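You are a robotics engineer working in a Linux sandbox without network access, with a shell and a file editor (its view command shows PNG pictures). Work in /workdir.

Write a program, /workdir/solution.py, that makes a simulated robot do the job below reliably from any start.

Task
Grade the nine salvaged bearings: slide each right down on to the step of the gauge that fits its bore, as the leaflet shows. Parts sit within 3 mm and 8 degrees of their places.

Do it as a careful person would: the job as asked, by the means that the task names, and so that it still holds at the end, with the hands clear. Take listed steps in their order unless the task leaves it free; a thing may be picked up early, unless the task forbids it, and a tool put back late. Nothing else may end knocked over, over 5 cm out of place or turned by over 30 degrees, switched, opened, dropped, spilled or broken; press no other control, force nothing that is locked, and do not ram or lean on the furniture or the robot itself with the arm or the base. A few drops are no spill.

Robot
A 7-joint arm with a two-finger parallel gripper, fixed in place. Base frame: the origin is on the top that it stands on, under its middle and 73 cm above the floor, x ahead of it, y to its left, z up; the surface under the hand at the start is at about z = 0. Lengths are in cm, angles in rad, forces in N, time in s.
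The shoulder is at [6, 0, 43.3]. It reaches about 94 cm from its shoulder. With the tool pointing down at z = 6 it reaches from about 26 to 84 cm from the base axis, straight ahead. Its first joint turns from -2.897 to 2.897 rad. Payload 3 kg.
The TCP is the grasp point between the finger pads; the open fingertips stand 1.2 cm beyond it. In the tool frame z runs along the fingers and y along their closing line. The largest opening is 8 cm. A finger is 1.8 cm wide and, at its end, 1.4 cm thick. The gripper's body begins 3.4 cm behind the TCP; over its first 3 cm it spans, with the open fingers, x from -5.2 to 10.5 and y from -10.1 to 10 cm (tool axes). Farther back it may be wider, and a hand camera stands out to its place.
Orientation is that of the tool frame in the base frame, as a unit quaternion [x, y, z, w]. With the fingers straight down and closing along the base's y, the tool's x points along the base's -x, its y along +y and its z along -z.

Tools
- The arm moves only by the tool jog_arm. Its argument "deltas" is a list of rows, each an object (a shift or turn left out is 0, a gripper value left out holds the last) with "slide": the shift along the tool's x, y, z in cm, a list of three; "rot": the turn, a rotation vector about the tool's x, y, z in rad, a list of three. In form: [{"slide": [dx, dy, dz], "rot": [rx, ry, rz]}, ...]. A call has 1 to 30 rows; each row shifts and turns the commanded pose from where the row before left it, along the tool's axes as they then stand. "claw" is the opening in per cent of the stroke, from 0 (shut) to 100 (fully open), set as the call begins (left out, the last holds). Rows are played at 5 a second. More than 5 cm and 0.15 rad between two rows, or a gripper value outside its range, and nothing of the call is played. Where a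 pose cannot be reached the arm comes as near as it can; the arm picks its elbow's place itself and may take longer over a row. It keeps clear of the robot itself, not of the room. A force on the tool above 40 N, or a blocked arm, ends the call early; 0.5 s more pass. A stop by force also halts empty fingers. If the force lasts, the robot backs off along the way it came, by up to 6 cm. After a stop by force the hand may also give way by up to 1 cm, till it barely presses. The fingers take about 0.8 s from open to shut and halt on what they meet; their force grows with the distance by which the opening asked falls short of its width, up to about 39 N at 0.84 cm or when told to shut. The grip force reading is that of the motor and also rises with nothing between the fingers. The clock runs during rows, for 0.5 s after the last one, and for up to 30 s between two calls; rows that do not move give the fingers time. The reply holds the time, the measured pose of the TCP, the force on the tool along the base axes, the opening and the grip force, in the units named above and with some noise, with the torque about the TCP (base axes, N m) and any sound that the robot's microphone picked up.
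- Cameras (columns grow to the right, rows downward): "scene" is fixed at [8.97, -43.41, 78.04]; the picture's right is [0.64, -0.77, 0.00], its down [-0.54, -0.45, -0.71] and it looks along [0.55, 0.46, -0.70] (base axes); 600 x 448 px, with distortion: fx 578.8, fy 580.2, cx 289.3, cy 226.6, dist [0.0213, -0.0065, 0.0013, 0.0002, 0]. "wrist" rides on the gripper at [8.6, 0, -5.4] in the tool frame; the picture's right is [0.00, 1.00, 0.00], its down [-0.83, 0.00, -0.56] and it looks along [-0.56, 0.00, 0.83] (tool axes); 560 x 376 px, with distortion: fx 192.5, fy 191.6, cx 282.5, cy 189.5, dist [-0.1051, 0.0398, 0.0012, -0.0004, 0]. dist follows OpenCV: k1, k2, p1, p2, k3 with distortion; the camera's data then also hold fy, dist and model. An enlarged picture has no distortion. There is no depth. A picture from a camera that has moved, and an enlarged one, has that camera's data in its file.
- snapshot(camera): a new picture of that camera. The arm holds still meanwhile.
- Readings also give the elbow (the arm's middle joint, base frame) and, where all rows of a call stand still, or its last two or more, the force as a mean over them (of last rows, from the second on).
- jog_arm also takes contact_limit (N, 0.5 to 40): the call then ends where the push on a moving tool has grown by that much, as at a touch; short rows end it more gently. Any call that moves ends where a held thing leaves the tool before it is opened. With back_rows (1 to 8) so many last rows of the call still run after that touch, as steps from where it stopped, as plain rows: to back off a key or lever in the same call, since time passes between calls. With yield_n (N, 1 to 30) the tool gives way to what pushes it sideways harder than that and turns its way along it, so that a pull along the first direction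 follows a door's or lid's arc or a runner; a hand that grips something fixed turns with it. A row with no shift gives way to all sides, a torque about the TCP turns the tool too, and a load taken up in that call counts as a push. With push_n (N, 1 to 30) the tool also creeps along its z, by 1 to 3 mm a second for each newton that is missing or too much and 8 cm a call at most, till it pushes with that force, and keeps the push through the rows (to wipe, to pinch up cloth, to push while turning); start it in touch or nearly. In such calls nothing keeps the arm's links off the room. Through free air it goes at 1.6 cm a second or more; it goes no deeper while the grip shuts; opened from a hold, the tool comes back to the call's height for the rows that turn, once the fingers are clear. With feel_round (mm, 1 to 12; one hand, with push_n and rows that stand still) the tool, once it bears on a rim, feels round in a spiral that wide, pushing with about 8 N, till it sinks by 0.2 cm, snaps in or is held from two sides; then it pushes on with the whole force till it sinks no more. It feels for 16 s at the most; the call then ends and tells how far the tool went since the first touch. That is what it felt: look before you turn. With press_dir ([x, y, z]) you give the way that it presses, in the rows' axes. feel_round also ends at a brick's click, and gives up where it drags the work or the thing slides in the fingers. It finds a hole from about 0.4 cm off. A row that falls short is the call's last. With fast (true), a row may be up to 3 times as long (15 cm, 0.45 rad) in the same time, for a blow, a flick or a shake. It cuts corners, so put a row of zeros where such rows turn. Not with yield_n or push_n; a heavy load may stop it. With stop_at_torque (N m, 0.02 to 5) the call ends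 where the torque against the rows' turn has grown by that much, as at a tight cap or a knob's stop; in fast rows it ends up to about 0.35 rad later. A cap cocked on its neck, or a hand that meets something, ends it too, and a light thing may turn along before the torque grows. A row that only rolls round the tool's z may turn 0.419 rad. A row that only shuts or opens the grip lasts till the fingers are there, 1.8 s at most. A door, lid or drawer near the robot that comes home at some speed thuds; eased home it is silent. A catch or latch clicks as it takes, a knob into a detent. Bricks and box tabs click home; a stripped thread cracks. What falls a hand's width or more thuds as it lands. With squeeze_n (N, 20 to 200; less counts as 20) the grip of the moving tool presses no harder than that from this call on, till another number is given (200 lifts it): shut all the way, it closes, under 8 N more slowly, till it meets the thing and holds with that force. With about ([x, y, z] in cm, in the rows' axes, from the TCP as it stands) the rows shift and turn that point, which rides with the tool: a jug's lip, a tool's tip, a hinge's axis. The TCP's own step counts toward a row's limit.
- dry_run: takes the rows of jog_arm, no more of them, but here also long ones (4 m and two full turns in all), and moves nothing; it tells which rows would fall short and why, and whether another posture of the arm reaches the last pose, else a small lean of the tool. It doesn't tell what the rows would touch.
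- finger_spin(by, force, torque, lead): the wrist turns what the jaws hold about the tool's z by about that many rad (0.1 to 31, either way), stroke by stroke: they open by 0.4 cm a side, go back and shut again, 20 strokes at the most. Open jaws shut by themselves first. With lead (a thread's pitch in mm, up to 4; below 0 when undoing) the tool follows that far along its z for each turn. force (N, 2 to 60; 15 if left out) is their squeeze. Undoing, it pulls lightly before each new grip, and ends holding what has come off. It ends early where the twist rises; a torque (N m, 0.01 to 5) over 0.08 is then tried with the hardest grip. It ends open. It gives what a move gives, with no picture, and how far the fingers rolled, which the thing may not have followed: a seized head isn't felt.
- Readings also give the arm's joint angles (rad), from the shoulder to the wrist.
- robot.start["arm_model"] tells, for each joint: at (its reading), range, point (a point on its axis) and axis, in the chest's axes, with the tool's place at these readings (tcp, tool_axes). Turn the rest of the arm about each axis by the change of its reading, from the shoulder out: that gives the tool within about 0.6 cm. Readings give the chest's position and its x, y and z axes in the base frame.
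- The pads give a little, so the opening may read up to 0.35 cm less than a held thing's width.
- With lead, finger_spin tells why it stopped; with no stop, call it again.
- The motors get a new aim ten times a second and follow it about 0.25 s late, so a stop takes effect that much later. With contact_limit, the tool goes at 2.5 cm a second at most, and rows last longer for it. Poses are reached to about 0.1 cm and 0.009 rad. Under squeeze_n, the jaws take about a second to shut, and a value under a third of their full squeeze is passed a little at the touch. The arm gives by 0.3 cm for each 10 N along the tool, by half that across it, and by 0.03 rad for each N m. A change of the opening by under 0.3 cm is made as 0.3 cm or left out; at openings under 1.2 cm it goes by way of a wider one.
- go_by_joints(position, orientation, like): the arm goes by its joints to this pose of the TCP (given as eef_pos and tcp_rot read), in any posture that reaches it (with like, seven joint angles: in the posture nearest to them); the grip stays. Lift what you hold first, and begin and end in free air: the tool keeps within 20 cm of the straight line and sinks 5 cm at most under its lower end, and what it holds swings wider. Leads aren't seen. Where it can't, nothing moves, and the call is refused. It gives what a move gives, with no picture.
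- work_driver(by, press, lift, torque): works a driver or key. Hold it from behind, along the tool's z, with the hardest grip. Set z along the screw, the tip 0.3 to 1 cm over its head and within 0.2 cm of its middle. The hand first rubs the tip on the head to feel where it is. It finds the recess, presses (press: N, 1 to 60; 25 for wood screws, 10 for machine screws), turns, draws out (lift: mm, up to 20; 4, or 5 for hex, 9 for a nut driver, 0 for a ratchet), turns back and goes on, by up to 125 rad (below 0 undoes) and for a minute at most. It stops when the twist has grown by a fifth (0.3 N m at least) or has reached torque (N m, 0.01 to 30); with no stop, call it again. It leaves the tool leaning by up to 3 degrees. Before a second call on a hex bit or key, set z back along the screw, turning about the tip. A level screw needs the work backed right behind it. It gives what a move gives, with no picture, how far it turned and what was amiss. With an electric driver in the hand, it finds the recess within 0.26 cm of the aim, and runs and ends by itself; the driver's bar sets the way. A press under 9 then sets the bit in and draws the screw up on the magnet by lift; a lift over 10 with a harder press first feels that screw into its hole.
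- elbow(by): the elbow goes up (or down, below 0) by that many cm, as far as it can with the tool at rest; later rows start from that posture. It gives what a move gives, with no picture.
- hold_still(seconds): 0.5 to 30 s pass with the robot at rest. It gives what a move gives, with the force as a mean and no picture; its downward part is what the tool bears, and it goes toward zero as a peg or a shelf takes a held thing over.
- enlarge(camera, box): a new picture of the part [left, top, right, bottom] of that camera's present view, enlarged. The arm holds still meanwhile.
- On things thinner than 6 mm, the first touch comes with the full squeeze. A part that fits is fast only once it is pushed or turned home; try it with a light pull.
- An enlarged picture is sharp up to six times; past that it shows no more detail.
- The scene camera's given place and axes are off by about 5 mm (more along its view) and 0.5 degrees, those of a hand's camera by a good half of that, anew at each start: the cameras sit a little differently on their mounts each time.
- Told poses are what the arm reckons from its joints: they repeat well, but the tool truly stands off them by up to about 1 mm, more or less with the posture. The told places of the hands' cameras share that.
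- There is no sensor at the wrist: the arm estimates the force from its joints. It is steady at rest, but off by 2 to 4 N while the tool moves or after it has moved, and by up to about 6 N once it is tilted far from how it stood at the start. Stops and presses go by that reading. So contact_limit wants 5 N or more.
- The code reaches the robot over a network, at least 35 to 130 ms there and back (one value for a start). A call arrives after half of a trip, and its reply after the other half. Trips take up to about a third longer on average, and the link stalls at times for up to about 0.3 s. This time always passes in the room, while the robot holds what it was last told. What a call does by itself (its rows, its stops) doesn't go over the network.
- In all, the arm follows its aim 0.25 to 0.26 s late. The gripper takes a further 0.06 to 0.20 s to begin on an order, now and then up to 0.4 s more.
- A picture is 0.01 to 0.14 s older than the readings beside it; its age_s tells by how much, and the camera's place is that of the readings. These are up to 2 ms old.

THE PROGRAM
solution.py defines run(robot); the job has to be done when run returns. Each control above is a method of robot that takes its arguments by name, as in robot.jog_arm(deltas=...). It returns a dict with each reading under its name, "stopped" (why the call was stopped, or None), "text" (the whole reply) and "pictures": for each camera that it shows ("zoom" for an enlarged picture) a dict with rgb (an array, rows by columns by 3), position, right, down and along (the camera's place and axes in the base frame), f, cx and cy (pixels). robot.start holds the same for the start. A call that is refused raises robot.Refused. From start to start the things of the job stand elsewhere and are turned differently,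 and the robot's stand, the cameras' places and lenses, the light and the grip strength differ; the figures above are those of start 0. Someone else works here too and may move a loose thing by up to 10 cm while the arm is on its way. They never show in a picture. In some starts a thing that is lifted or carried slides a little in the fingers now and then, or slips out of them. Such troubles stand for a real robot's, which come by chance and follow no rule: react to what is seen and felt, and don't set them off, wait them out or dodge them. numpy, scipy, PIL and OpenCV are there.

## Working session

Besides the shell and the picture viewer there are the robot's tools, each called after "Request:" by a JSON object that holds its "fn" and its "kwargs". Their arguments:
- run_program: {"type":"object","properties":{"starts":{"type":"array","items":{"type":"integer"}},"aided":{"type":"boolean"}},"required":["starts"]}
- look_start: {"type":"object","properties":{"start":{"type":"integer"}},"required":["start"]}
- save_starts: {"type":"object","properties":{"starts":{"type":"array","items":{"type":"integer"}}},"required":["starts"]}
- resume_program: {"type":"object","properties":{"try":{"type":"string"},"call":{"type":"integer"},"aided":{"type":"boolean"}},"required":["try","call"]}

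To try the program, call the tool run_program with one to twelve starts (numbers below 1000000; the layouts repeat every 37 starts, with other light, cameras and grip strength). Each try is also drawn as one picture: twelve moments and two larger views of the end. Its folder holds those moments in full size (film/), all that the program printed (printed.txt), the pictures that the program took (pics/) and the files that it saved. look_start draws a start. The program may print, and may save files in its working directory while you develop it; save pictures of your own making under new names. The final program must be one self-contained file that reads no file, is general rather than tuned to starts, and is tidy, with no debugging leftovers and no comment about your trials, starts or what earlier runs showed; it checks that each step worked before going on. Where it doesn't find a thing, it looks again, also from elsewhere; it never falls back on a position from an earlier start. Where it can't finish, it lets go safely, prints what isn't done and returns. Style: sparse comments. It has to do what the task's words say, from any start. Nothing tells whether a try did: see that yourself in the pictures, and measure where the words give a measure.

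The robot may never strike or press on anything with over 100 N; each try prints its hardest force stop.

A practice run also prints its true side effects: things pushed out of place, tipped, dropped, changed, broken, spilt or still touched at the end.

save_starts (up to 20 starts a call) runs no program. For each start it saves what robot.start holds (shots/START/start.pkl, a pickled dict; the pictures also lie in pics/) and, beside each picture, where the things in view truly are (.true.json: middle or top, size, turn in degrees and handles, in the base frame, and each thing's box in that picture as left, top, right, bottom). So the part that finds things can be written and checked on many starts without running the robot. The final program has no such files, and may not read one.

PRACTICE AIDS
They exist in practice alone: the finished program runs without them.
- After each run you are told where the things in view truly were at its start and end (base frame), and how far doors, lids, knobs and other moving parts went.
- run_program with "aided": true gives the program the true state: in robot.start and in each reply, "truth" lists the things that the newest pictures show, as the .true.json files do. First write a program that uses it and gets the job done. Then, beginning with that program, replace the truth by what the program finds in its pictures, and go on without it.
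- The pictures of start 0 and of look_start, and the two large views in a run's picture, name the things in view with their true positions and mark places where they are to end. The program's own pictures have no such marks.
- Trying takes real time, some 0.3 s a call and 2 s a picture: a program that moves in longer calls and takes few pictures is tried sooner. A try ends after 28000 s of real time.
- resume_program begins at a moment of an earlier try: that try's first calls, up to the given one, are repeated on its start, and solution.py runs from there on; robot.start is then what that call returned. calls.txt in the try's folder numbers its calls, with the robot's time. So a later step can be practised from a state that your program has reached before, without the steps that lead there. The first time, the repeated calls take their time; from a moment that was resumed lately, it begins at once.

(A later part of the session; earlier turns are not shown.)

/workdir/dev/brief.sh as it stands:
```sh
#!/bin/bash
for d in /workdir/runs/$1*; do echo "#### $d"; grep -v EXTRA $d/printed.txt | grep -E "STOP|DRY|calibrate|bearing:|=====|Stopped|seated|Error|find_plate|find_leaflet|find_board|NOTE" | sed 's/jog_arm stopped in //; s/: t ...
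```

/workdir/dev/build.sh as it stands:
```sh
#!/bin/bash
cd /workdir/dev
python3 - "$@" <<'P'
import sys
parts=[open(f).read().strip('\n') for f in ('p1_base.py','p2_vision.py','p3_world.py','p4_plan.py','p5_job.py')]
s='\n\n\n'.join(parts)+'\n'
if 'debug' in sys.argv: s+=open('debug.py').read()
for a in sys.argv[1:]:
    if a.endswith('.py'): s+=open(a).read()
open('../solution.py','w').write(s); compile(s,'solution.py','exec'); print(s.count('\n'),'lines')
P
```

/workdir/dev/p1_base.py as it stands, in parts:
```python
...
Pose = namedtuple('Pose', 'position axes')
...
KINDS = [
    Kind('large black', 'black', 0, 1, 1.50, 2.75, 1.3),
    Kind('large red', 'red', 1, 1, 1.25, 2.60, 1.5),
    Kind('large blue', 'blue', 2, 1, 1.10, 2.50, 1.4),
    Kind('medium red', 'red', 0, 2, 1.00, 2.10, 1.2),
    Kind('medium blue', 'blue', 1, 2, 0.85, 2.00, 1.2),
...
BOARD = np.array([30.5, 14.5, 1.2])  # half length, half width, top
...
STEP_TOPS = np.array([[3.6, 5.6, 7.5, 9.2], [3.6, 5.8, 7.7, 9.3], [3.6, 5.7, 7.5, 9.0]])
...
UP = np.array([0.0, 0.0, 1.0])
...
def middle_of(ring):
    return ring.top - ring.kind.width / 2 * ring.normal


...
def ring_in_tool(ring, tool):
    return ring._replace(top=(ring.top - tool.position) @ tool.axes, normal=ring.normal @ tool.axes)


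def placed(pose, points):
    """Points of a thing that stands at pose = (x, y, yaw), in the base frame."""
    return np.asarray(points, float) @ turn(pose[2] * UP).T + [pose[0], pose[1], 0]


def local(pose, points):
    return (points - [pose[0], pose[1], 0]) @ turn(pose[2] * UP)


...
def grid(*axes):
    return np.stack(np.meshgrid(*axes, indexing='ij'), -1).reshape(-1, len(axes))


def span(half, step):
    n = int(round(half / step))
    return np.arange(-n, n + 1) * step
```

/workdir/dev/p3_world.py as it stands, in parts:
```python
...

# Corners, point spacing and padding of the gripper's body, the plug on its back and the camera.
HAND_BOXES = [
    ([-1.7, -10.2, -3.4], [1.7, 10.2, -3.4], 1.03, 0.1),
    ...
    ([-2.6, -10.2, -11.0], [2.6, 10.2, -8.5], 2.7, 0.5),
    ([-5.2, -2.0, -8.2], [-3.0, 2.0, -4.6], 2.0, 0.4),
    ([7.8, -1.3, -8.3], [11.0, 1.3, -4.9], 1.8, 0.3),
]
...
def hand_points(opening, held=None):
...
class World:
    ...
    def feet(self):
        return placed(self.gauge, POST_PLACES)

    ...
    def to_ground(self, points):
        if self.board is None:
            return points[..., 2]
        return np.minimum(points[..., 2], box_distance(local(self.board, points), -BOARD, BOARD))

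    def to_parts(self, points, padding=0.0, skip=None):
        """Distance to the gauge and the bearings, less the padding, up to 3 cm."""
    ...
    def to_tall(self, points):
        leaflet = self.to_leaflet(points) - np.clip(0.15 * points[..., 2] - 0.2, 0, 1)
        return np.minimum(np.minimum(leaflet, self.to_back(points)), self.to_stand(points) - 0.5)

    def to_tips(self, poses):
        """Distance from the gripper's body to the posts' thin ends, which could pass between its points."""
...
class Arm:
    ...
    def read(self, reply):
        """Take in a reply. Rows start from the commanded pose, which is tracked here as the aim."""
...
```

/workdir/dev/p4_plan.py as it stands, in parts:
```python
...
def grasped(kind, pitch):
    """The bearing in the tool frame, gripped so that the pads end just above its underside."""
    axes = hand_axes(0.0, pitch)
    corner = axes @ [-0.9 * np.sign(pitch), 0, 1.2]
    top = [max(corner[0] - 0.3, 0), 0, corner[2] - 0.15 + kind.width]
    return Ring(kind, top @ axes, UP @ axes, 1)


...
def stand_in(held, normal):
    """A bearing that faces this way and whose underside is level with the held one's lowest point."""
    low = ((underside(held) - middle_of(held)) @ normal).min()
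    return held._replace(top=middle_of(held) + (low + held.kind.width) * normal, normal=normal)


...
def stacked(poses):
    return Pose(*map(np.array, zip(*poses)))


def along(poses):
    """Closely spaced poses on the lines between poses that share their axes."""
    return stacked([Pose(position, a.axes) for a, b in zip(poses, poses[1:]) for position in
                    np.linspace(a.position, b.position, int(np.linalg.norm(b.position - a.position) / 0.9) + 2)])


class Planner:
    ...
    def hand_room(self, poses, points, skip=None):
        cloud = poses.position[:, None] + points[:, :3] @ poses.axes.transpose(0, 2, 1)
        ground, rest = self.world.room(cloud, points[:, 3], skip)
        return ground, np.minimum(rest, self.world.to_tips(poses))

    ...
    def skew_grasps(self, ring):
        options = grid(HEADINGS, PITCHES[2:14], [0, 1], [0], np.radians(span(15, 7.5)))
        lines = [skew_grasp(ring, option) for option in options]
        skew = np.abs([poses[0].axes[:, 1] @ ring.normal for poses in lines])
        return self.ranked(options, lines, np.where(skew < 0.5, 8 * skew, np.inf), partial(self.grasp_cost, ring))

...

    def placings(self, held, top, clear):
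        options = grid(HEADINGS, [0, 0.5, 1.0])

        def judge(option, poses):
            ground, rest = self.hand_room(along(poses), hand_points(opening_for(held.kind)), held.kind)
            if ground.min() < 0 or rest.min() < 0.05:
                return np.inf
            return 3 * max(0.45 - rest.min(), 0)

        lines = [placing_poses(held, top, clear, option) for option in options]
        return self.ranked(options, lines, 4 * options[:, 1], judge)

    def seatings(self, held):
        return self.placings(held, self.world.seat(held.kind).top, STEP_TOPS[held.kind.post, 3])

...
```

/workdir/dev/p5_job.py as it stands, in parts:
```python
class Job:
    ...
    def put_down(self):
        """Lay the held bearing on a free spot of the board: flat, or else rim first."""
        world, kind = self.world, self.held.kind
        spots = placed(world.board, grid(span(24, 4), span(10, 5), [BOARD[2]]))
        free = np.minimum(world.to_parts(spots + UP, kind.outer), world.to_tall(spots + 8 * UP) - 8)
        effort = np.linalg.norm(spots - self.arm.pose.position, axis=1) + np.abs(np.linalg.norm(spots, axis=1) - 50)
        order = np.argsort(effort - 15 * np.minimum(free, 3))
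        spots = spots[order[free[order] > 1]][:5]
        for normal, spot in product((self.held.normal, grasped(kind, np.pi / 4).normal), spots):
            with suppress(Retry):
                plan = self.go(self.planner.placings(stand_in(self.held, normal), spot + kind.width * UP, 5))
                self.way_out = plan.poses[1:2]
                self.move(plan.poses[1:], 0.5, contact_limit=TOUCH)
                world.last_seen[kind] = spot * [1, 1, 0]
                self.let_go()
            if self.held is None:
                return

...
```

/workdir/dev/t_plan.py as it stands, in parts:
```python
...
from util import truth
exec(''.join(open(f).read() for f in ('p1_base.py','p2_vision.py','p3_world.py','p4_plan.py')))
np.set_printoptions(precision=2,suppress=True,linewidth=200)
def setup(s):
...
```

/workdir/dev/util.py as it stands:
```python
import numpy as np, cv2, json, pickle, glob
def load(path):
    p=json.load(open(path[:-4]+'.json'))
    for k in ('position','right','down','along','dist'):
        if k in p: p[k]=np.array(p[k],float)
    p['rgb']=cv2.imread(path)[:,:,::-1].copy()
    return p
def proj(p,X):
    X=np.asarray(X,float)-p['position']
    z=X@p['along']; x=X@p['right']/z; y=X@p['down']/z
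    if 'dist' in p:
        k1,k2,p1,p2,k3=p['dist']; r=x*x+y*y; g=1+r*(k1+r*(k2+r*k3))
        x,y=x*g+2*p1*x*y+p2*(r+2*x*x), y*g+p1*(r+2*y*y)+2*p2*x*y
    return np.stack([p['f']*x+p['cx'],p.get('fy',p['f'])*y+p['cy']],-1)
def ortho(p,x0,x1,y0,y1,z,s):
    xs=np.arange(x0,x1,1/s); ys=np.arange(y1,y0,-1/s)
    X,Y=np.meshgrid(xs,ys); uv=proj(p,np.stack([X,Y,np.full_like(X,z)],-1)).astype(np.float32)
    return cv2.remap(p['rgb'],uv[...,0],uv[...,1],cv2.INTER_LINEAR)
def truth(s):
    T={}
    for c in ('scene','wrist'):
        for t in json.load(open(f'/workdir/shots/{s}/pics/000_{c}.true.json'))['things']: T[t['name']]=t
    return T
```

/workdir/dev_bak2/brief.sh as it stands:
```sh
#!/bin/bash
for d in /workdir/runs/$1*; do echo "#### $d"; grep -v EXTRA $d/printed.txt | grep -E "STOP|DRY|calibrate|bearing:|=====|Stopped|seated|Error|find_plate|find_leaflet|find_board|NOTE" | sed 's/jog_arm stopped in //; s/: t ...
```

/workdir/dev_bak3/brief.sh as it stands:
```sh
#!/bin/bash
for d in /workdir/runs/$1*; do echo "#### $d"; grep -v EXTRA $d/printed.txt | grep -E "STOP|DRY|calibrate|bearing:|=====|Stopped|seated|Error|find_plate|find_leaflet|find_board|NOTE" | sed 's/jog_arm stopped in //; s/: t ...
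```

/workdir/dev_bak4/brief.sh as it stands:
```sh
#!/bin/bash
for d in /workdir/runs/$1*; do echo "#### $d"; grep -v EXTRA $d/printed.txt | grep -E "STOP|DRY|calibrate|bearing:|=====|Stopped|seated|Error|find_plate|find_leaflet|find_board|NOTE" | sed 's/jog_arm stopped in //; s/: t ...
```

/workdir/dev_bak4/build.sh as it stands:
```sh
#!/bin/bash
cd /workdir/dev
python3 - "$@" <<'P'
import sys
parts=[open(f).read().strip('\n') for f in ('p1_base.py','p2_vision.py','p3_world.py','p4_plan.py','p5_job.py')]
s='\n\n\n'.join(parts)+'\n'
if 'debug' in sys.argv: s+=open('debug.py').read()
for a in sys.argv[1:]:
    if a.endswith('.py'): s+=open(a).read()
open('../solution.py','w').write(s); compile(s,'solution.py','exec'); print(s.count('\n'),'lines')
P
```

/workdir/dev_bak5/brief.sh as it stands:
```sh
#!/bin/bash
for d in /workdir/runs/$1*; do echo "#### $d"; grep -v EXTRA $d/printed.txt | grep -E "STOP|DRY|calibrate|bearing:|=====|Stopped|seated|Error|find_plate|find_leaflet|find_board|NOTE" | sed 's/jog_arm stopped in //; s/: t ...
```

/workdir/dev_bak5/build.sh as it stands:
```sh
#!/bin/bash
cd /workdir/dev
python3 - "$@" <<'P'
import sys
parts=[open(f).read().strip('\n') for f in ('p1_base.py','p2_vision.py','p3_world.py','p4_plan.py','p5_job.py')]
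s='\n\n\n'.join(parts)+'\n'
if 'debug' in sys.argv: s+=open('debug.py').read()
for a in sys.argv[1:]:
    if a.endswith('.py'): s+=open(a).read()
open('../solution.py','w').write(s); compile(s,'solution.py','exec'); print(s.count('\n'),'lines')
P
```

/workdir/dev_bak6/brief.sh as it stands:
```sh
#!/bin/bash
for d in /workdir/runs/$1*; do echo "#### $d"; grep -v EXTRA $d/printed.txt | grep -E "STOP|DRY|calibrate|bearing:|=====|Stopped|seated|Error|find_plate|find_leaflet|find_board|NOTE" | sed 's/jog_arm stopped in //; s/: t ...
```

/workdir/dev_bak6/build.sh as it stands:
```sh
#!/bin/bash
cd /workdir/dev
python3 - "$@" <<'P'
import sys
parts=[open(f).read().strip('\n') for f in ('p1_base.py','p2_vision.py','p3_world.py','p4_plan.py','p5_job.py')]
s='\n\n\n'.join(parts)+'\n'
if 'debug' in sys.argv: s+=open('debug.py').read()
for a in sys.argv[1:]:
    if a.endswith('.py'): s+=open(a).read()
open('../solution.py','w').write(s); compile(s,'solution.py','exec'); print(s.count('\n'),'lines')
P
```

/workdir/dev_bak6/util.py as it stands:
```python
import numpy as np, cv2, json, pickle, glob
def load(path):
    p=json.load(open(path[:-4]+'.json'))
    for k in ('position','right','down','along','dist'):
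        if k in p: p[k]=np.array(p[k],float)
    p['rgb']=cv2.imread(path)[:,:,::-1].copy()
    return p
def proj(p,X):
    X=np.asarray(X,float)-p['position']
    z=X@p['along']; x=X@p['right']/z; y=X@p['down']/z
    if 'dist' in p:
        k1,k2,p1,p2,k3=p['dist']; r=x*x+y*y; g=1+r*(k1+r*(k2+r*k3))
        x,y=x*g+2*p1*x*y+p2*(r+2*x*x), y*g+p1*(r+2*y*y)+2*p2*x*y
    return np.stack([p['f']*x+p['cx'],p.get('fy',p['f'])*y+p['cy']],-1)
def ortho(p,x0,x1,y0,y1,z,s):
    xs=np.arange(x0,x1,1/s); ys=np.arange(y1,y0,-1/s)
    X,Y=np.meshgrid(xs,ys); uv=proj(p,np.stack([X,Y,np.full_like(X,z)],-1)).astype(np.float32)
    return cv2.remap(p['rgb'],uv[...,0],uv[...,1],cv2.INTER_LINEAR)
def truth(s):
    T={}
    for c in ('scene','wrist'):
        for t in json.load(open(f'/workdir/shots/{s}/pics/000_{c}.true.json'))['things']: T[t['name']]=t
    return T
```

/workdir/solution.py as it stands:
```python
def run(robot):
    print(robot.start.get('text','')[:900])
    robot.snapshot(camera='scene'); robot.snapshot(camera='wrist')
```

```bash
cd /workdir/dev; ./build.sh; grep -c to_tips ../runs/026_start114/solution.py; cat > t_tip.py <<'E'
from t_plan import *
arm,w,P=setup(2001); w.loose.clear(); w.gauge=np.array([32.88,42.07,np.pi/4]); w.seated=KINDS[:5]
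tool=Pose(np.array([35.03,28.32,3.75]),Rotation.from_quat([0.918,-0.121,0.375,0.042]).as_matrix())
print(tool.axes)
for p,f in enumerate(w.feet()):
    for z in STEP_TOPS[p,::-1][:3]: print(p,f+z*UP,(f+z*UP-tool.position)@tool.axes)
pts=hand_points(4.6)
print(P.hand_room(stacked([tool]),pts),w.to_tips(stacked([tool])))
cloud=tool.position+pts[:,:3]@tool.axes.T
d=w.to_parts(cloud,pts[:,3]); i=d.argsort()[:6]; print(np.c_[pts[i],cloud[i],d[i]])
d=w.to_ground(cloud)-pts[:,3]; i=d.argsort()[:6]; print(np.c_[pts[i],cloud[i],d[i]])
E
python t_tip.py; cat kinds2.txt; python - <<'E'
import cv2
i=cv2.imread('/workdir/runs/049_start114/pics/237_scene.png'); print(i.shape)
f=cv2.imread('/workdir/runs/049_start114/film/11_462s.png'); print(f.shape)
h,w=f.shape[:2]
cv2.imwrite('/workdir/dev/m.png',cv2.hconcat([cv2.resize(i,(800,600)),cv2.resize(f[int(.3*h):int(.7*h),int(.33*w):int(.73*w)],(800,600),interpolation=cv2.INTER_CUBIC)]))
E
```

```text
1395 lines
2
[[ 0.69 -0.25  0.68]
 [-0.19 -0.97 -0.17]
 [ 0.7  -0.01 -0.72]]
0 [26.52 36.41  9.2 ] [ -3.6   -5.74 -11.03]
0 [26.52 36.41  7.5 ] [-4.79 -5.72 -9.82]
0 [26.52 36.41  5.6 ] [-6.12 -5.69 -8.46]
1 [32.53 42.42  9.3 ] [ -0.54 -13.08  -8.04]
1 [32.53 42.42  7.7 ] [ -1.66 -13.06  -6.89]
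1 [32.53 42.42  5.8 ] [ -2.98 -13.03  -5.53]
2 [38.54 48.43  9.  ] [  2.25 -20.42  -4.75]
2 [38.54 48.43  7.5 ] [  1.2  -20.39  -3.68]
2 [38.54 48.43  5.7 ] [ -0.06 -20.37  -2.39]
(array([1.01]), array([0.23])) [0.63]
[[ -5.2   -2.    -4.6    0.4   28.83  32.02   3.43   0.23]
 [ -5.2    0.    -4.6    0.4   28.32  30.08   3.41   0.26]
 [ -2.6   -5.1  -11.     0.5   27.07  35.6    9.87   0.28]
 [ -2.1  -10.2   -4.6    0.25  33.05  39.36   5.71   0.55]
 [ -2.1  -10.2   -6.5    0.25  31.76  39.68   7.07   0.6 ]
 [ -2.6   -5.1   -8.5    0.5   28.76  35.18   8.08   0.86]]
[[-0.9   3.7   1.2   0.   34.28 24.71  2.21  1.01]
 [-0.9   3.    1.2   0.   34.46 25.39  2.22  1.02]
 [-0.9   2.3   1.2   0.   34.64 26.07  2.23  1.03]
 [-0.9  -2.3   1.2   0.   35.81 30.51  2.29  1.09]
 [-0.9  -3.    1.2   0.   35.98 31.19  2.3   1.1 ]
 [-0.9  -3.7   1.2   0.   36.16 31.87  2.31  1.11]]
(448, 600, 3)
(400, 640, 3)
```

View /workdir/dev/m.png

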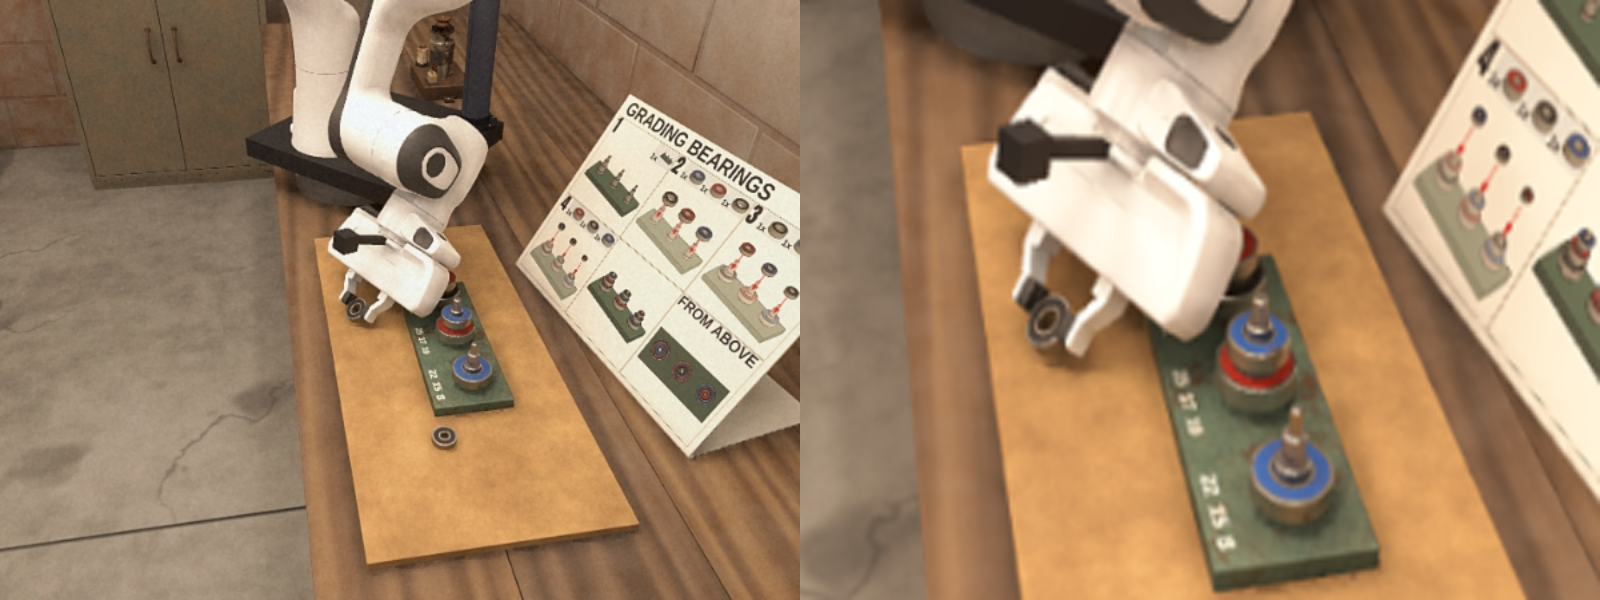

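```bash
cd /workdir; cat > solution.py <<'E'
def run(robot):
    print(robot.start.get('text','')[:900])
E
```

```text
(no output)
```

Request:
{"fn": "resume_program", "kwargs": {"try": "026_start114", "call": 194, "aided": true}}

```text
start 114: the program ran to its end; ended at 462 s after 0 calls; force stops 1, the hardest at 40 N; side effects: bg is still touched; picture: runs/050_start114/film.png
truly, at the start (base frame, cm): large black bearing middle [43.3, 63.0, 1.9], turned -87.0 degrees; medium red bearing middle [54.4, 61.5, 1.8], turned 174.0 degrees; small blue bearing middle [22.5, 20.8, 1.7], turned -98.0 degrees; large red bearing middle [15.6, 22.6, 2.0], turned 45.0 degrees; medium blue bearing middle [18.0, 33.9, 1.8], turned 54.0 degrees; small black bearing middle [47.6, 50.2, 1.7], turned 137.0 degrees; large blue bearing middle [57.1, 44.9, 1.9], turned 112.0 degrees; medium black bearing middle [6.8, 24.4, 1.5], turned -19.0 degrees; small red bearing middle [21.9, 28.3, 1.6], turned 45.0 degrees; leaflet middle [12.6, 62.5, 13.3], turned 55.0 degrees; bearing gauge middle [32.9, 42.1, 5.3], turned 45.0 degrees; bearing board middle [33.9, 41.0, 0.6], turned 45.0 degrees
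truly, at the end (base frame, cm): large black bearing middle [26.5, 36.4, 4.3], turned -117.0 degrees; medium red bearing middle [26.5, 36.4, 6.2], turned 8.0 degrees; large red bearing middle [32.5, 42.4, 4.4], turned 45.0 degrees; medium blue bearing middle [32.5, 42.4, 6.4], turned 53.0 degrees; small black bearing middle [47.6, 50.2, 1.7], turned 137.0 degrees; large blue bearing middle [38.5, 48.4, 4.3], turned 82.0 degrees; medium black bearing middle [35.4, 28.2, 2.8], turned 77.0 degrees; bearing board middle [33.9, 41.0, 0.6], turned 45.0 degrees; bearing gauge middle [32.9, 42.1, 5.3], turned 45.0 degrees; leaflet middle [12.6, 62.5, 13.3], turned 55.0 degrees
time_s: 461.8
eef_pos: [35.08, 28.32, 3.72]
tcp_rot: [0.918, -0.12, 0.375, 0.042]
force: [5.8, -1.6, 5.6]
mean force: [3.63, -6.63, 16.05]
ft_torque: [0.45, 0.91, -0.11]
width: 3.46
grasp_force: 33.5
joint angles: [1.354, 0.735, -0.358, 2.391, -1.824, 0.532, 0.038]
elbow: [14.6, 25.69, 61.61]
joints allow a turn about the tool's z of: [2.094, -5.236]
chest position: [-0.01, -0.01, 43.31]
chest axes: [[1.0, 0.0, 0.0001], [0.0, 1.0, -0.0002], [-0.0001, 0.0002, 1.0]]
stops so far: 1, the hardest at 40 N
stopped in row 1: the force on the tool passed its limit at 40 N (the readings are from after the stop); the commanded pose is now the measured one
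```

Request:
{"fn": "resume_program", "kwargs": {"try": "026_start114", "call": 195, "aided": true}}

```text
start 114: the program ran to its end; ended at 463 s after 0 calls; force stops 2, the hardest at 40 N; side effects: none; picture: runs/051_start114/film.png
truly, at the start (base frame, cm): large black bearing middle [43.3, 63.0, 1.9], turned -87.0 degrees; medium red bearing middle [54.4, 61.5, 1.8], turned 174.0 degrees; small blue bearing middle [22.5, 20.8, 1.7], turned -98.0 degrees; large red bearing middle [15.6, 22.6, 2.0], turned 45.0 degrees; medium blue bearing middle [18.0, 33.9, 1.8], turned 54.0 degrees; small black bearing middle [47.6, 50.2, 1.7], turned 137.0 degrees; large blue bearing middle [57.1, 44.9, 1.9], turned 112.0 degrees; medium black bearing middle [6.8, 24.4, 1.5], turned -19.0 degrees; small red bearing middle [21.9, 28.3, 1.6], turned 45.0 degrees; leaflet middle [12.6, 62.5, 13.3], turned 55.0 degrees; bearing gauge middle [32.9, 42.1, 5.3], turned 45.0 degrees; bearing board middle [33.9, 41.0, 0.6], turned 45.0 degrees
truly, at the end (base frame, cm): large black bearing middle [26.5, 36.4, 4.3], turned -117.0 degrees; medium red bearing middle [26.5, 36.4, 6.2], turned 8.0 degrees; large red bearing middle [32.5, 42.4, 4.4], turned 45.0 degrees; medium blue bearing middle [32.5, 42.4, 6.4], turned 53.0 degrees; small black bearing middle [47.6, 50.2, 1.7], turned 137.0 degrees; large blue bearing middle [38.5, 48.4, 4.3], turned 82.0 degrees; medium black bearing middle [35.3, 28.3, 1.8], turned 80.0 degrees; bearing board middle [33.9, 41.0, 0.6], turned 45.0 degrees; bearing gauge middle [32.9, 42.1, 5.3], turned 45.0 degrees; leaflet middle [12.6, 62.5, 13.3], turned 55.0 degrees
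time_s: 462.6
eef_pos: [35.05, 28.35, 3.72]
tcp_rot: [0.919, -0.12, 0.374, 0.041]
force: [1.3, -1.3, 3.1]
mean force: [1.16, -3.26, 6.71]
ft_torque: [-0.01, 0.37, -0.02]
width: 4.54
grasp_force: 0.1
joint angles: [1.354, 0.735, -0.356, 2.391, -1.829, 0.531, 0.04]
elbow: [14.6, 25.69, 61.61]
joints allow a turn about the tool's z of: [2.094, -5.236]
chest position: [-0.01, -0.02, 43.31]
chest axes: [[1.0, 0.0, 0.0], [0.0, 1.0, 0.0], [0.0, 0.0, 1.0]]
stops so far: 2, the hardest at 40 N
stopped in row 1: the force on the tool passed its limit at 40 N (the readings are from after the stop); the commanded pose is now the measured one
```

```bash
cd /workdir/dev; cat kinds2.txt; python - <<'E'
s=open('p3_world.py').read()
s=s.replace('''# Corners, point spacing and padding of the gripper's body, the plug on its back and the camera.
''','''# Corners, point spacing and padding of the gripper's body, the arm's last link, the plug and the camera.
''')
s=s.replace('''    ([-5.2, -2.0, -8.2], [-3.0, 2.0, -4.6], 2.0, 0.4),
''','''    ([-3.5, -7.0, -13.5], [3.5, 3.5, -10.5], 3.5, 0.4),
    ([-4.3, -2.0, -13.5], [4.3, 2.0, -10.5], 3.0, 0.3),
    ([-5.2, -2.0, -8.2], [-3.0, 2.0, -4.6], 2.0, 0.4),
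''')
open('p3_world.py','w').write(s)
s=open('p4_plan.py').read()
s=s.replace('def placings(self, held, top, clear):','def placings(self, held, top, clear, margin):')
s=s.replace('''            if ground.min() < 0 or rest.min() < 0.05:
                return np.inf
            return 3 * max(0.45 - rest.min(), 0)
''','''            if ground.min() < 0 or rest.min() < margin:
                return np.inf
            return 3 * max(margin + 0.4 - rest.min(), 0)
''')
s=s.replace('STEP_TOPS[held.kind.post, 3])','STEP_TOPS[held.kind.post, 3], 0.05)')
open('p4_plan.py','w').write(s)
s=open('p5_job.py').read()
s=s.replace('spot + kind.width * UP, 5))','spot + kind.width * UP, 5, 0.9))')
open('p5_job.py','w').write(s)
E
./build.sh; python t_tip.py | sed -n 13,16p; awk 'length>120' ../solution.py
cat > t_put.py <<'E'
from t_plan import *
arm,w,P=setup(2001)
for o in KINDS[:5]: w.loose.pop(o,None); w.seated.append(o)
kind=KINDS[5]; r=w.loose.pop(kind)
for g in islice(P.skew_grasps(r),3):
    held=ring_in_tool(r,g.poses[-1]); held=held._replace(top=held.top-middle_of(held)*[0,1,0]); arm.joints=g.joints
    print('grasp',np.degrees(g.option),held.normal)
    spots = placed(w.board, grid(span(24, 4), span(10, 5), [BOARD[2]]))
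    free = np.minimum(w.to_parts(spots + UP, kind.outer), w.to_tall(spots + 8 * UP) - 8)
    effort = np.linalg.norm(spots - g.poses[0].position, axis=1) + np.abs(np.linalg.norm(spots, axis=1) - 50)
    order = np.argsort(effort - 15 * np.minimum(free, 3))
    spots = spots[order[free[order] > 1]][:5]
    for i,(normal, spot) in enumerate(product((held.normal, grasped(kind, np.pi / 4).normal), spots)):
        t=time.time(); ps=list(islice(P.placings(stand_in(held,normal),spot+kind.width*UP,5,0.9),3))
        print('  ',i,local(w.board,spot),[(round(float(p.cost),1),round(np.degrees(p.option[0])),float(p.option[1]),round(float(P.hand_room(along(p.poses),hand_points(4.6),kind)[1].min()),1)) for p in ps],'%.1f'%(time.time()-t),flush=True)
E
OMP_NUM_THREADS=1 python t_put.py
```

```text
1397 lines
(array([1.01]), array([-0.27])) [-0.27]
[[ -5.2   -2.    -4.6    0.4   28.83  32.02   3.43   0.23]
 [ -5.2    0.    -4.6    0.4   28.32  30.08   3.41   0.26]
 [ -2.6   -5.1  -11.     0.5   27.07  35.6    9.87   0.28]
grasp [75.  45.  57.3  0.  -7.5] [ 0.96  0.23 -0.16]
   0 [-16.   10.    1.2] [] 1.1
   1 [ -4.  -10.    1.2] [] 1.9
   2 [ -8.  -10.    1.2] [] 2.0
   3 [-12.  -10.    1.2] [] 1.7
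   4 [-16.  -10.    1.2] [] 1.4
   5 [-16.   10.    1.2] [] 1.3
   6 [ -4.  -10.    1.2] [(0.5, 15, 0.0, 2.0), (0.6, 0, 0.0, 2.8), (0.8, -15, 0.0, 3.0)] 0.5
   7 [ -8.  -10.    1.2] [(0.4, 15, 0.0, 2.0), (0.6, 0, 0.0, 2.8), (0.7, -15, 0.0, 3.0)] 0.4
   8 [-12.  -10.    1.2] [(0.4, 15, 0.0, 2.0), (0.6, 0, 0.0, 2.8), (0.7, -15, 0.0, 3.0)] 0.5
   9 [-16.  -10.    1.2] [(0.4, 15, 0.0, 1.9), (0.6, 0, 0.0, 2.8), (0.7, -15, 0.0, 3.0)] 0.4
grasp [75.  40.  57.3  0.  -7.5] [ 0.94  0.23 -0.24]
   0 [-16.   10.    1.2] [] 1.2
   1 [ -4.  -10.    1.2] [] 1.7
   2 [ -8.  -10.    1.2] [] 2.0
   3 [-12.  -10.    1.2] [] 1.9
   4 [-16.  -10.    1.2] [] 1.8
   5 [-16.   10.    1.2] [] 1.4
   6 [ -4.  -10.    1.2] [(0.5, 15, 0.0, 1.9), (0.6, 0, 0.0, 2.8), (0.8, -15, 0.0, 3.0)] 0.4
   7 [ -8.  -10.    1.2] [(0.5, 15, 0.0, 1.9), (0.6, 0, 0.0, 2.8), (0.8, -15, 0.0, 3.0)] 0.5
   8 [-12.  -10.    1.2] [(0.5, 15, 0.0, 1.9), (0.6, 0, 0.0, 2.8), (0.8, -15, 0.0, 3.0)] 0.5
   9 [-16.  -10.    1.2] [(0.4, 15, 0.0, 1.9), (0.6, 0, 0.0, 2.8), (0.8, -15, 0.0, 3.0)] 0.4
grasp [75.  45.   0.   0.  -7.5] [ 0.96  0.23 -0.16]
   0 [-16.   10.    1.2] [] 0.9
   1 [ -4.  -10.    1.2] [] 1.5
   2 [ -8.  -10.    1.2] [] 1.6
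   3 [-12.  -10.    1.2] [] 1.6
   4 [-16.  -10.    1.2] [] 1.4
   5 [-16.   10.    1.2] [] 1.5
   6 [ -4.  -10.    1.2] [(0.5, 15, 0.0, 2.0), (0.6, 0, 0.0, 2.8), (0.8, -15, 0.0, 3.0)] 0.4
   7 [ -8.  -10.    1.2] [(0.5, 15, 0.0, 2.0), (0.6, 0, 0.0, 2.8), (0.8, -15, 0.0, 3.0)] 0.4
   8 [-12.  -10.    1.2] [(0.5, 15, 0.0, 2.0), (0.6, 0, 0.0, 2.8), (0.8, -15, 0.0, 3.0)] 0.5
   9 [-16.  -10.    1.2] [(0.4, 15, 0.0, 1.9), (0.6, 0, 0.0, 2.8), (0.8, -15, 0.0, 3.0)] 0.4
```

```bash
cd /workdir/dev; cat kinds2.txt; pgrep -af t_kinds; pkill -f t_kinds; python - <<'E'
import os
from util import truth
best={}
for s in map(int,os.listdir('../shots')):
    try: n=len(truth(s))
    except Exception: continue
    if n>best.get(s%37,(0,0))[0]: best[s%37]=(n,s)
print(best)
S=[best[l][1] for l in range(37)]
open('sa.txt','w').write(' '.join(map(str,S[:19]))); open('sb.txt','w').write(' '.join(map(str,S[19:])))
E
export OMP_NUM_THREADS=1; (nohup python t_plan.py $(cat sa.txt) > pa.txt 2>&1 &); (nohup python t_plan.py $(cat sb.txt) > pb.txt 2>&1 &); ./build.sh debug
```

```text
{22: (12, 2094), 28: (12, 2100), 3: (12, 3), 21: (11, 2019), 33: (12, 33), 0: (12, 0), 18: (12, 2127), 23: (12, 2169), 10: (12, 2119), 1: (12, 2184), 25: (12, 2171), 4: (12, 2076), 9: (12, 2118), 2: (12, 2074), 15: (12, 2161), 26: (12, 26), 14: (12, 2160), 16: (12, 2051), 7: (12, 2005), 32: (12, 2030), 19: (12, 2091), 17: (12, 2126), 36: (12, 2034), 34: (12, 145), 20: (12, 2018), 8: (12, 2006), 5: (12, 2003), 11: (12, 2083), 27: (12, 2062), 31: (12, 2029), 35: (12, 35), 13: (12, 1012), 12: (12, 2047), 6: (12, 1005), 30: (12, 2102), 29: (12, 29), 24: (12, 2133)}
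1470 lines
```

Request:
{"fn": "run_program", "kwargs": {"starts": [114,2001,2186,139], "aided": true}}

```text
start 114: the program ran to its end; ended at 558 s after 261 calls; force stops 0; side effects: none; picture: runs/052_start114/film.png
truly, at the start (base frame, cm): large black bearing middle [43.3, 63.0, 1.9], turned -87.0 degrees; medium red bearing middle [54.4, 61.5, 1.8], turned 174.0 degrees; small blue bearing middle [22.5, 20.8, 1.7], turned -98.0 degrees; large red bearing middle [15.6, 22.6, 2.0], turned 45.0 degrees; medium blue bearing middle [18.0, 33.9, 1.8], turned 54.0 degrees; small black bearing middle [47.6, 50.2, 1.7], turned 137.0 degrees; large blue bearing middle [57.1, 44.9, 1.9], turned 112.0 degrees; medium black bearing middle [6.8, 24.4, 1.5], turned -19.0 degrees; small red bearing middle [21.9, 28.3, 1.6], turned 45.0 degrees; leaflet middle [12.6, 62.5, 13.3], turned 55.0 degrees; bearing gauge middle [32.9, 42.1, 5.3], turned 45.0 degrees; bearing board middle [33.9, 41.0, 0.6], turned 45.0 degrees
truly, at the end (base frame, cm): large black bearing middle [26.5, 36.4, 4.3], turned -117.0 degrees; medium red bearing middle [26.5, 36.4, 6.2], turned 49.0 degrees; small blue bearing middle [26.5, 36.4, 8.0], turned -83.0 degrees; large red bearing middle [32.5, 42.4, 4.4], turned 45.0 degrees; medium blue bearing middle [32.5, 42.4, 6.4], turned 53.0 degrees; small black bearing middle [32.5, 42.4, 8.2], turned 137.0 degrees; large blue bearing middle [38.5, 48.4, 4.3], turned 57.0 degrees; medium black bearing middle [38.5, 48.4, 6.3], turned -24.0 degrees; small red bearing middle [38.5, 48.5, 7.9], turned 0.0 degrees; bearing gauge middle [32.9, 42.1, 5.3], turned 45.0 degrees; bearing board middle [33.9, 41.0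, 0.6], turned 45.0 degrees; leaflet middle [12.6, 62.5, 13.3], turned 55.0 degrees

start 2001: the program ran to its end; ended at 489 s after 227 calls; force stops 0; side effects: none; picture: runs/052_start2001/film.png
truly, at the start (base frame, cm): large black bearing middle [43.3, 63.0, 1.9], turned -87.0 degrees; medium red bearing middle [54.4, 61.5, 1.8], turned 174.0 degrees; small blue bearing middle [22.5, 20.8, 1.7], turned -98.0 degrees; large red bearing middle [15.6, 22.6, 2.0], turned 45.0 degrees; medium blue bearing middle [18.0, 33.9, 1.8], turned 54.0 degrees; small black bearing middle [47.6, 50.2, 1.7], turned 137.0 degrees; large blue bearing middle [57.1, 44.9, 1.9], turned 112.0 degrees; medium black bearing middle [6.8, 24.4, 1.5], turned -19.0 degrees; small red bearing middle [21.9, 28.3, 1.6], turned 45.0 degrees; bearing gauge middle [32.9, 42.1, 5.3], turned 45.0 degrees; bearing board middle [33.9, 41.0, 0.6], turned 45.0 degrees
truly, at the end (base frame, cm): large black bearing middle [26.5, 36.4, 4.3], turned 96.0 degrees; medium red bearing middle [26.5, 36.4, 6.2], turned 8.0 degrees; small blue bearing middle [26.5, 36.4, 8.0], turned -83.0 degrees; large red bearing middle [32.5, 42.4, 4.4], turned 90.0 degrees; medium blue bearing middle [32.5, 42.4, 6.4], turned 50.0 degrees; small black bearing middle [32.5, 42.4, 8.2], turned 137.0 degrees; large blue bearing middle [38.5, 48.4, 4.3], turned 82.0 degrees; medium black bearing middle [38.5, 48.5, 6.3], turned -27.0 degrees; small red bearing middle [38.5, 48.4, 7.9], turned 1.0 degrees; bearing gauge middle [32.9, 42.1, 5.3], turned 45.0 degrees; bearing board middle [33.9, 41.0, 0.6], turned 45.0 degrees; leaflet middle [12.6, 62.5, 13.3], turned 55.0 degrees

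start 2186: the program ran to its end; ended at 474 s after 228 calls; force stops 0; side effects: none; picture: runs/052_start2186/film.png
truly, at the start (base frame, cm): large black bearing middle [43.3, 63.0, 1.9], turned -87.0 degrees; medium red bearing middle [54.4, 61.5, 1.8], turned 174.0 degrees; small blue bearing middle [22.5, 20.8, 1.7], turned -98.0 degrees; large red bearing middle [15.6, 22.6, 2.0], turned 45.0 degrees; medium blue bearing middle [18.0, 33.9, 1.8], turned 54.0 degrees; small black bearing middle [47.6, 50.2, 1.7], turned 137.0 degrees; large blue bearing middle [57.1, 44.9, 1.9], turned 112.0 degrees; medium black bearing middle [6.8, 24.4, 1.5], turned -19.0 degrees; small red bearing middle [21.9, 28.3, 1.6], turned 45.0 degrees
truly, at the end (base frame, cm): large black bearing middle [26.5, 36.4, 4.3], turned 93.0 degrees; medium red bearing middle [26.5, 36.4, 6.2], turned 9.0 degrees; small blue bearing middle [26.5, 36.4, 8.0], turned -83.0 degrees; large red bearing middle [32.5, 42.4, 4.4], turned 105.0 degrees; medium blue bearing middle [32.5, 42.4, 6.4], turned 53.0 degrees; small black bearing middle [32.5, 42.4, 8.2], turned 137.0 degrees; large blue bearing middle [38.5, 48.4, 4.3], turned 82.0 degrees; medium black bearing middle [38.5, 48.4, 6.3], turned -28.0 degrees; small red bearing middle [38.5, 48.4, 7.9], turned 0.0 degrees; bearing gauge middle [32.9, 42.1, 5.3], turned 45.0 degrees; bearing board middle [33.9, 41.0, 0.6], turned 45.0 degrees; leaflet middle [12.6, 62.5, 13.3], turned 55.0 degrees

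start 139: the program ran to its end; ended at 416 s after 214 calls; force stops 0; side effects: none; picture: runs/052_start139/film.png
truly, at the start (base frame, cm): large black bearing middle [82.0, 13.0, 1.9], turned 0.0 degrees; medium red bearing middle [89.8, 8.6, 1.8], turned 17.0 degrees; small blue bearing middle [47.2, -9.4, 1.7], turned 140.0 degrees; large red bearing middle [36.8, -0.4, 2.0], turned -10.0 degrees; medium blue bearing middle [39.4, 17.3, 1.8], turned -61.0 degrees; small black bearing middle [85.2, -1.7, 1.7], turned -89.0 degrees; large blue bearing middle [80.1, -8.9, 1.9], turned -125.0 degrees; medium black bearing middle [36.0, 11.2, 1.8], turned -105.0 degrees; small red bearing middle [47.6, 1.2, 1.6], turned 61.0 degrees
truly, at the end (base frame, cm): large black bearing middle [54.5, 7.0, 4.3], turned 150.0 degrees; medium red bearing middle [54.5, 7.0, 6.2], turned -148.0 degrees; small blue bearing middle [54.5, 7.0, 8.0], turned 170.0 degrees; large red bearing middle [63.0, 7.0, 4.4], turned 80.0 degrees; medium blue bearing middle [63.0, 6.9, 6.4], turned -31.0 degrees; small black bearing middle [63.0, 7.0, 8.2], turned 106.0 degrees; large blue bearing middle [71.5, 7.0, 4.3], turned -155.0 degrees; medium black bearing middle [71.5, 7.0, 6.3], turned -60.0 degrees; small red bearing middle [71.5, 7.0, 7.9], turned 75.0 degrees; bearing gauge middle [63.0, 6.5, 5.3], turned 0.0 degrees; bearing board middle [63.0, 5.0, 0.6], turned 0.0 degrees; leaflet middle [55.3, 34.8, 13.3], turned -8.0 degrees
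```

```bash
cd /workdir/dev; ls ../runs | tail -4; ./brief.sh 052 | grep -v "True \[" | grep -vE "find_plate|find_board|find_leaflet|calibrate"; grep -c start pa.txt pb.txt; grep -hE "NO |SKEW|Error|missing" pa.txt pb.txt | sort | uniq -c; cat pa.txt pb.txt | grep -oE "place#[0-9]+ \('[0-9.]+', -?[0-9]+, [0-9.]+" | awk -F"[',]" '{printf "%d/%s\n", $2, $5}' | sort | uniq -c
```

```text
052_start114
052_start139
052_start2001
052_start2186
#### /workdir/runs/052_start114
large blue bearing: the fingers touched something
    STOP row 1: the held thing left the tool; the commanded pose is now the measured one [54.41, 61.55, 4.99] [1.0, 0.9, 0.1] 0.0
medium red bearing: it slipped out of the fingers
medium black bearing: it has to be laid flat first
All nine bearings are seated.
#### /workdir/runs/052_start139
All nine bearings are seated.
#### /workdir/runs/052_start2001
medium black bearing: it has to be laid flat first
All nine bearings are seated.
#### /workdir/runs/052_start2186
medium black bearing: it has to be laid flat first
All nine bearings are seated.
pa.txt:11
pb.txt:11
      1    medium black SKEW 2 3.7665020994374325 [75.  45.   0.   0.  -7.5] 0.2267138087867931 49.980382442474365
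    148 0/ 0.0
     39 1/ 0.0
      3 3/ 0.5
      1 5/ 1.0
```

```bash
cd /workdir/dev; grep -v "^ *$" ../runs/052_start114/printed.txt | grep -v EXTRA | grep -B9 -A22 "fingers touched" | cut -c1-190; sleep 400; grep -c start pa.txt pb.txt; grep -E "^start|, (0.5|1.0)\)" pa.txt pb.txt | grep -B1 place | cut -c1-200
```

```text
        medium red 0.78 c [30.7  44.61  9.23] tilt 0.3 ERR [-23.7  -16.89   7.43]/0
  [ 314 0.4] go: cost 0.8 opt [105.  35.   3.] at [43.77 57.77 19.62] q [ 1.21  1.09 -0.2   0.98 -0.22  1.55 -0.69] plan-q [ 0.07  0.01 -0.13  0.01  0.11 -0.02 -0.04]
  [ 321 5.6] find_rings: #31 doubt
        large blue 0.76 c [57.04 44.86  2.  ] tilt 0.5 ERR [-0.06 -0.04  0.1 ]/0
        medium red 0.75 c [54.37 61.39  1.87] tilt 0.7 ERR [-0.03 -0.11  0.07]/0
        small black 0.50 c [47.62 50.2   1.94] tilt 1.7 ERR [ 0.02 -0.    0.24]/0
  [ 334 4.1] go: cost 0.9 opt [120.  45.   0.   0.] at [57.13 44.85 10.6 ] q [ 1.12  1.11 -0.33  1.28 -0.46  1.15 -0.9 ] plan-q [ 0.13  0.03 -0.18  0.01  0.18 -0.05 -0.08]
  [ 337 1.5] find_rings: #32 doubt
        large blue 0.93 c [57.04 44.87  1.97] tilt 0.9 ERR [-0.06 -0.03  0.07]/0
large blue bearing: the fingers touched something
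  [ 349 0.4] go: cost 0.8 opt [105.  35.   3.] at [55.6  50.49 19.65] q [ 1.05  1.09 -0.23  0.98 -0.27  1.47 -0.85] plan-q [ 0.08  0.02 -0.15 -0.01  0.13 -0.01 -0.05]
  [ 353 1.9] find_rings: #33 doubt
        large blue 0.93 c [57.12 52.21  1.94] tilt 0.9 ERR [ 0.02 -0.09  0.04]/0
        small black 0.76 c [47.61 50.18  1.63] tilt 1.5 ERR [ 0.01 -0.02 -0.07]/0
  [ 365 4.6] go: cost 1.2 opt [150.  45.   0.   0.] at [57.17 52.24 10.63] q [ 1.18  1.1  -0.35  1.35 -0.69  0.82 -1.09] plan-q [ 0.1   0.02 -0.14  0.02  0.13 -0.06 -0.05]
  [ 368 1.9] find_rings: #34 doubt
        large blue 0.91 c [57.1  52.21  1.97] tilt 0.9 ERR [ 0.   -0.09  0.07]/0
  [ 387 1.0] find_rings: #35 doubt
        large blue 0.90 c [57.08 52.22  9.76] tilt 0.9 ERR [-0.02  0.02  0.06]/0
  [ 387 1.0] measure_held: top [-0.09  0.01  0.12] pitch 44.2 roll -0.2 w 4.90
  [ 392 0.3] go: cost 0.5 opt [90.  0.] at [38.52 53.   12.66] q [ 1.25  1.16 -0.21  1.04 -0.13  1.65 -0.44] plan-q [ 0.09  0.02 -0.16 -0.01  0.13 -0.   -0.06]
  [ 394 0.2] locate_post: #36 post 2 shift [0.01 0.04 0.03] score 0.57
  [ 400 1.0] find_rings: #37 doubt
        large blue 0.91 c [38.5  48.33 10.51] tilt 0.4 ERR [-0.1  -0.07  0.11]/1
  [ 400 1.1] measure_held: top [-0.09  0.01  0.11] pitch 44.1 roll 0.2 w 4.90
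  [ 425 0.7] find_rings: #38 doubt
        large blue 0.87 c [38.5  48.42  4.38] tilt 0.7 ERR [-0.    0.02  0.08]/0
  [ 425 37.7] grade: ======== large blue True [38.5, 48.4, 4.3]
  [ 437 3.4] go: cost 1.2 opt [-135.   20.    0.    0.] at [54.47 61.42 10.6 ] q [ 0.64  1.13  0.33  1.31 -0.69  0.45 -2.61] plan-q [-0.29  0.04  0.36 -0.04 -0.63  0.09  0.35]
  [ 440 0.7] find_rings: #39 doubt
        medium red 0.86 c [54.29 61.38  1.79] tilt 0.6 ERR [-0.11 -0.12 -0.01]/0
    STOP jog_arm stopped in row 1: the held thing left the tool; the commanded pose is now the measured one [54.41, 61.55, 4.99] [1.0, 0.9, 0.1] 0.0
pa.txt:18
pb.txt:18
pa.txt:start 2074 gauge [63.  11.5  0. ]
pa.txt:   large black  [82.  18.   2.5] tilt  0 grasp#0 3.2 [-120.   35.] 0.0 S 19 | place#0 ('3.3', 30, 0.5) S 34 maxz 16 miny 4 t 33.8 0.3 0.8 0.6
--
pa.txt:start 2083 gauge [ 45.6  -29.3   -0.79]
pa.txt:   large black  [ 63.4 -37.1   2.5] tilt  0 grasp#0 2.9 [45. 35.] 0.0 S 12 | place#0 ('3.1', 30, 0.5) S 14 maxz 16 miny 4 t 23.4 0.3 0.7 0.5
--
pb.txt:start 2018 gauge [63.  11.5  0. ]
pb.txt:   large black  [80.7 15.   2.5] tilt  0 grasp#0 4.3 [-165.   15.] 0.0 S 35 | place#0 ('5.4', 15, 1.0) S 52 maxz 16 miny 4 t 38.9 0.6 1.7 0.4
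--
pb.txt:start 2171 gauge [58.  11.5  0. ]
pb.txt:   large black  [76.5 20.9  2.5] tilt  0 grasp#0 3.1 [-94.  35.] 0.0 S 16 | place#0 ('3.2', 30, 0.5) S 24 maxz 16 miny 4 t 53.3 0.8 1.6 1.3
--
pb.txt:start 2100 gauge [63.   6.5  0. ]
pb.txt:   large black  [82.  13.   2.5] tilt  0 grasp#0 3.2 [-120.   35.] 0.0 S 20 | place#0 ('3.3', -30, 0.5) S 19 maxz 19 miny 0 t 27.0 0.9 0.8 0.9
--
pb.txt:start 2102 gauge [40.   49.1   0.79]
pb.txt:   large black  [52.2 66.5  2.5] tilt  0 grasp#0 3.6 [-165.   35.] 0.0 S 36 | place#0 ('3.2', 30, 0.5) S 27 maxz 19 miny 4 t 12.2 0.3 0.9 0.9
```

```bash
cd /workdir/dev_bak6; export OMP_NUM_THREADS=1; (timeout 550 python t_plan.py 2074 2083 2018 | grep -E "start|large black" > /tmp/o1.txt &) ; timeout 550 python t_plan.py 2171 2100 2102 | grep -E "start|large black"; sleep 20; cat /tmp/o1.txt; cd ../dev; grep -c start pa.txt pb.txt; grep -hE "NO |SKEW|Error|missing" pa.txt pb.txt
```

```text
start 2171 gauge [58.  11.5  0. ]
   large black  [76.5 20.9  2.5] tilt  0 grasp#0 3.1 [-94.  35.] 0.0 S 16 | place#0 ('3.2', 30, 0.5) S 24 maxz 16 miny 4 t 23.3 0.2 0.5 0.6
start 2100 gauge [63.   6.5  0. ]
   large black  [82.  13.   2.5] tilt  0 grasp#0 2.3 [-120.   40.] 0.0 S 21 | place#0 ('1.5', -30, 0.0) S 18 maxz 19 miny -0 t 13.1 0.4 0.3 0.5
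start 2102 gauge [40.   49.1   0.79]
   large black  [52.2 66.5  2.5] tilt  0 grasp#0 3.6 [-165.   35.] 0.0 S 36 | place#0 ('3.2', 30, 0.5) S 27 maxz 19 miny 4 t 7.7 0.2 0.6 0.7
start 2074 gauge [63.  11.5  0. ]
   large black  [82.  18.   2.5] tilt  0 grasp#0 2.9 [-120.   40.] 0.0 S 19 | place#0 ('1.5', 30, 0.0) S 26 maxz 15 miny 4 t 19.2 0.2 0.4 0.6
start 2083 gauge [ 45.6  -29.3   -0.79]
   large black  [ 63.4 -37.1   2.5] tilt  0 grasp#0 2.9 [45. 35.] 0.0 S 12 | place#0 ('3.1', 30, 0.5) S 14 maxz 16 miny 4 t 19.4 0.2 0.6 0.5
start 2018 gauge [63.  11.5  0. ]
   large black  [80.7 15.   2.5] tilt  0 grasp#0 4.3 [-165.   15.] 0.0 S 35 | place#0 ('5.4', 15, 1.0) S 52 maxz 16 miny 4 t 17.1 0.2 1.1 0.4
pa.txt:19
pb.txt:18
   medium black SKEW 2 3.7665020994374325 [75.  45.   0.   0.  -7.5] 0.2267138087867931 49.980382442474365
```

```bash
cd /workdir/dev; ./build.sh; cp ../solution.py solution_clean_053.py; diff solution_clean_042.py ../solution.py
```

```text
1397 lines
516c516
< # Corners, point spacing and padding of the gripper's body, the plug on its back and the camera.
---
> # Corners, point spacing and padding of the gripper's body, the arm's last link, the plug and the camera.
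520a521,522
>     ([-3.5, -7.0, -13.5], [3.5, 3.5, -10.5], 3.5, 0.4),
>     ([-4.3, -2.0, -13.5], [4.3, 2.0, -10.5], 3.0, 0.3),
782c784
< def square_grasp(ring, option):
---
> def square_grasp(ring, option, ahead=0.0):
786c788,789
<     return way_in(Pose(ring.top - axes @ (grasped(ring.kind, pitch).top + [0, aside, 0]), axes), along_fingers)
---
>     inside = grasped(ring.kind, pitch).top + [-ahead, aside, 0] @ hand_axes(0.0, pitch)
>     return way_in(Pose(ring.top - axes @ inside, axes), along_fingers)
914c917
<     def square_grasps(self, ring):
---
>     def square_grasps(self, ring, ahead=0.0):
927c930
<         lines = [square_grasp(ring, option) for option in options]
---
>         lines = [square_grasp(ring, option, ahead) for option in options]
940a944,946
>         # At the end of the arm's reach, the front of the pads has to do.
>         for share in 0.4, 0.75:
>             yield from islice(self.square_grasps(ring, share * ring.kind.width), 3)
943c949
<     def placings(self, held, top, clear):
---
>     def placings(self, held, top, clear, margin):
948c954
<             if ground.min() < 0 or rest.min() < 0.05:
---
>             if ground.min() < 0 or rest.min() < margin:
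950c956
<             return 3 * max(0.45 - rest.min(), 0)
---
>             return 3 * max(margin + 0.4 - rest.min(), 0)
956c962
<         return self.placings(held, self.world.seat(held.kind).top, STEP_TOPS[held.kind.post, 3])
---
>         return self.placings(held, self.world.seat(held.kind).top, STEP_TOPS[held.kind.post, 3], 0.05)
1065c1071
<         for plan in islice(plans, 25):
---
>         for plan in islice(plans, 30):
1334c1340
<                 plan = self.go(self.planner.placings(stand_in(self.held, normal), spot + kind.width * UP, 5))
---
>                 plan = self.go(self.planner.placings(stand_in(self.held, normal), spot + kind.width * UP, 5, 0.9))
```

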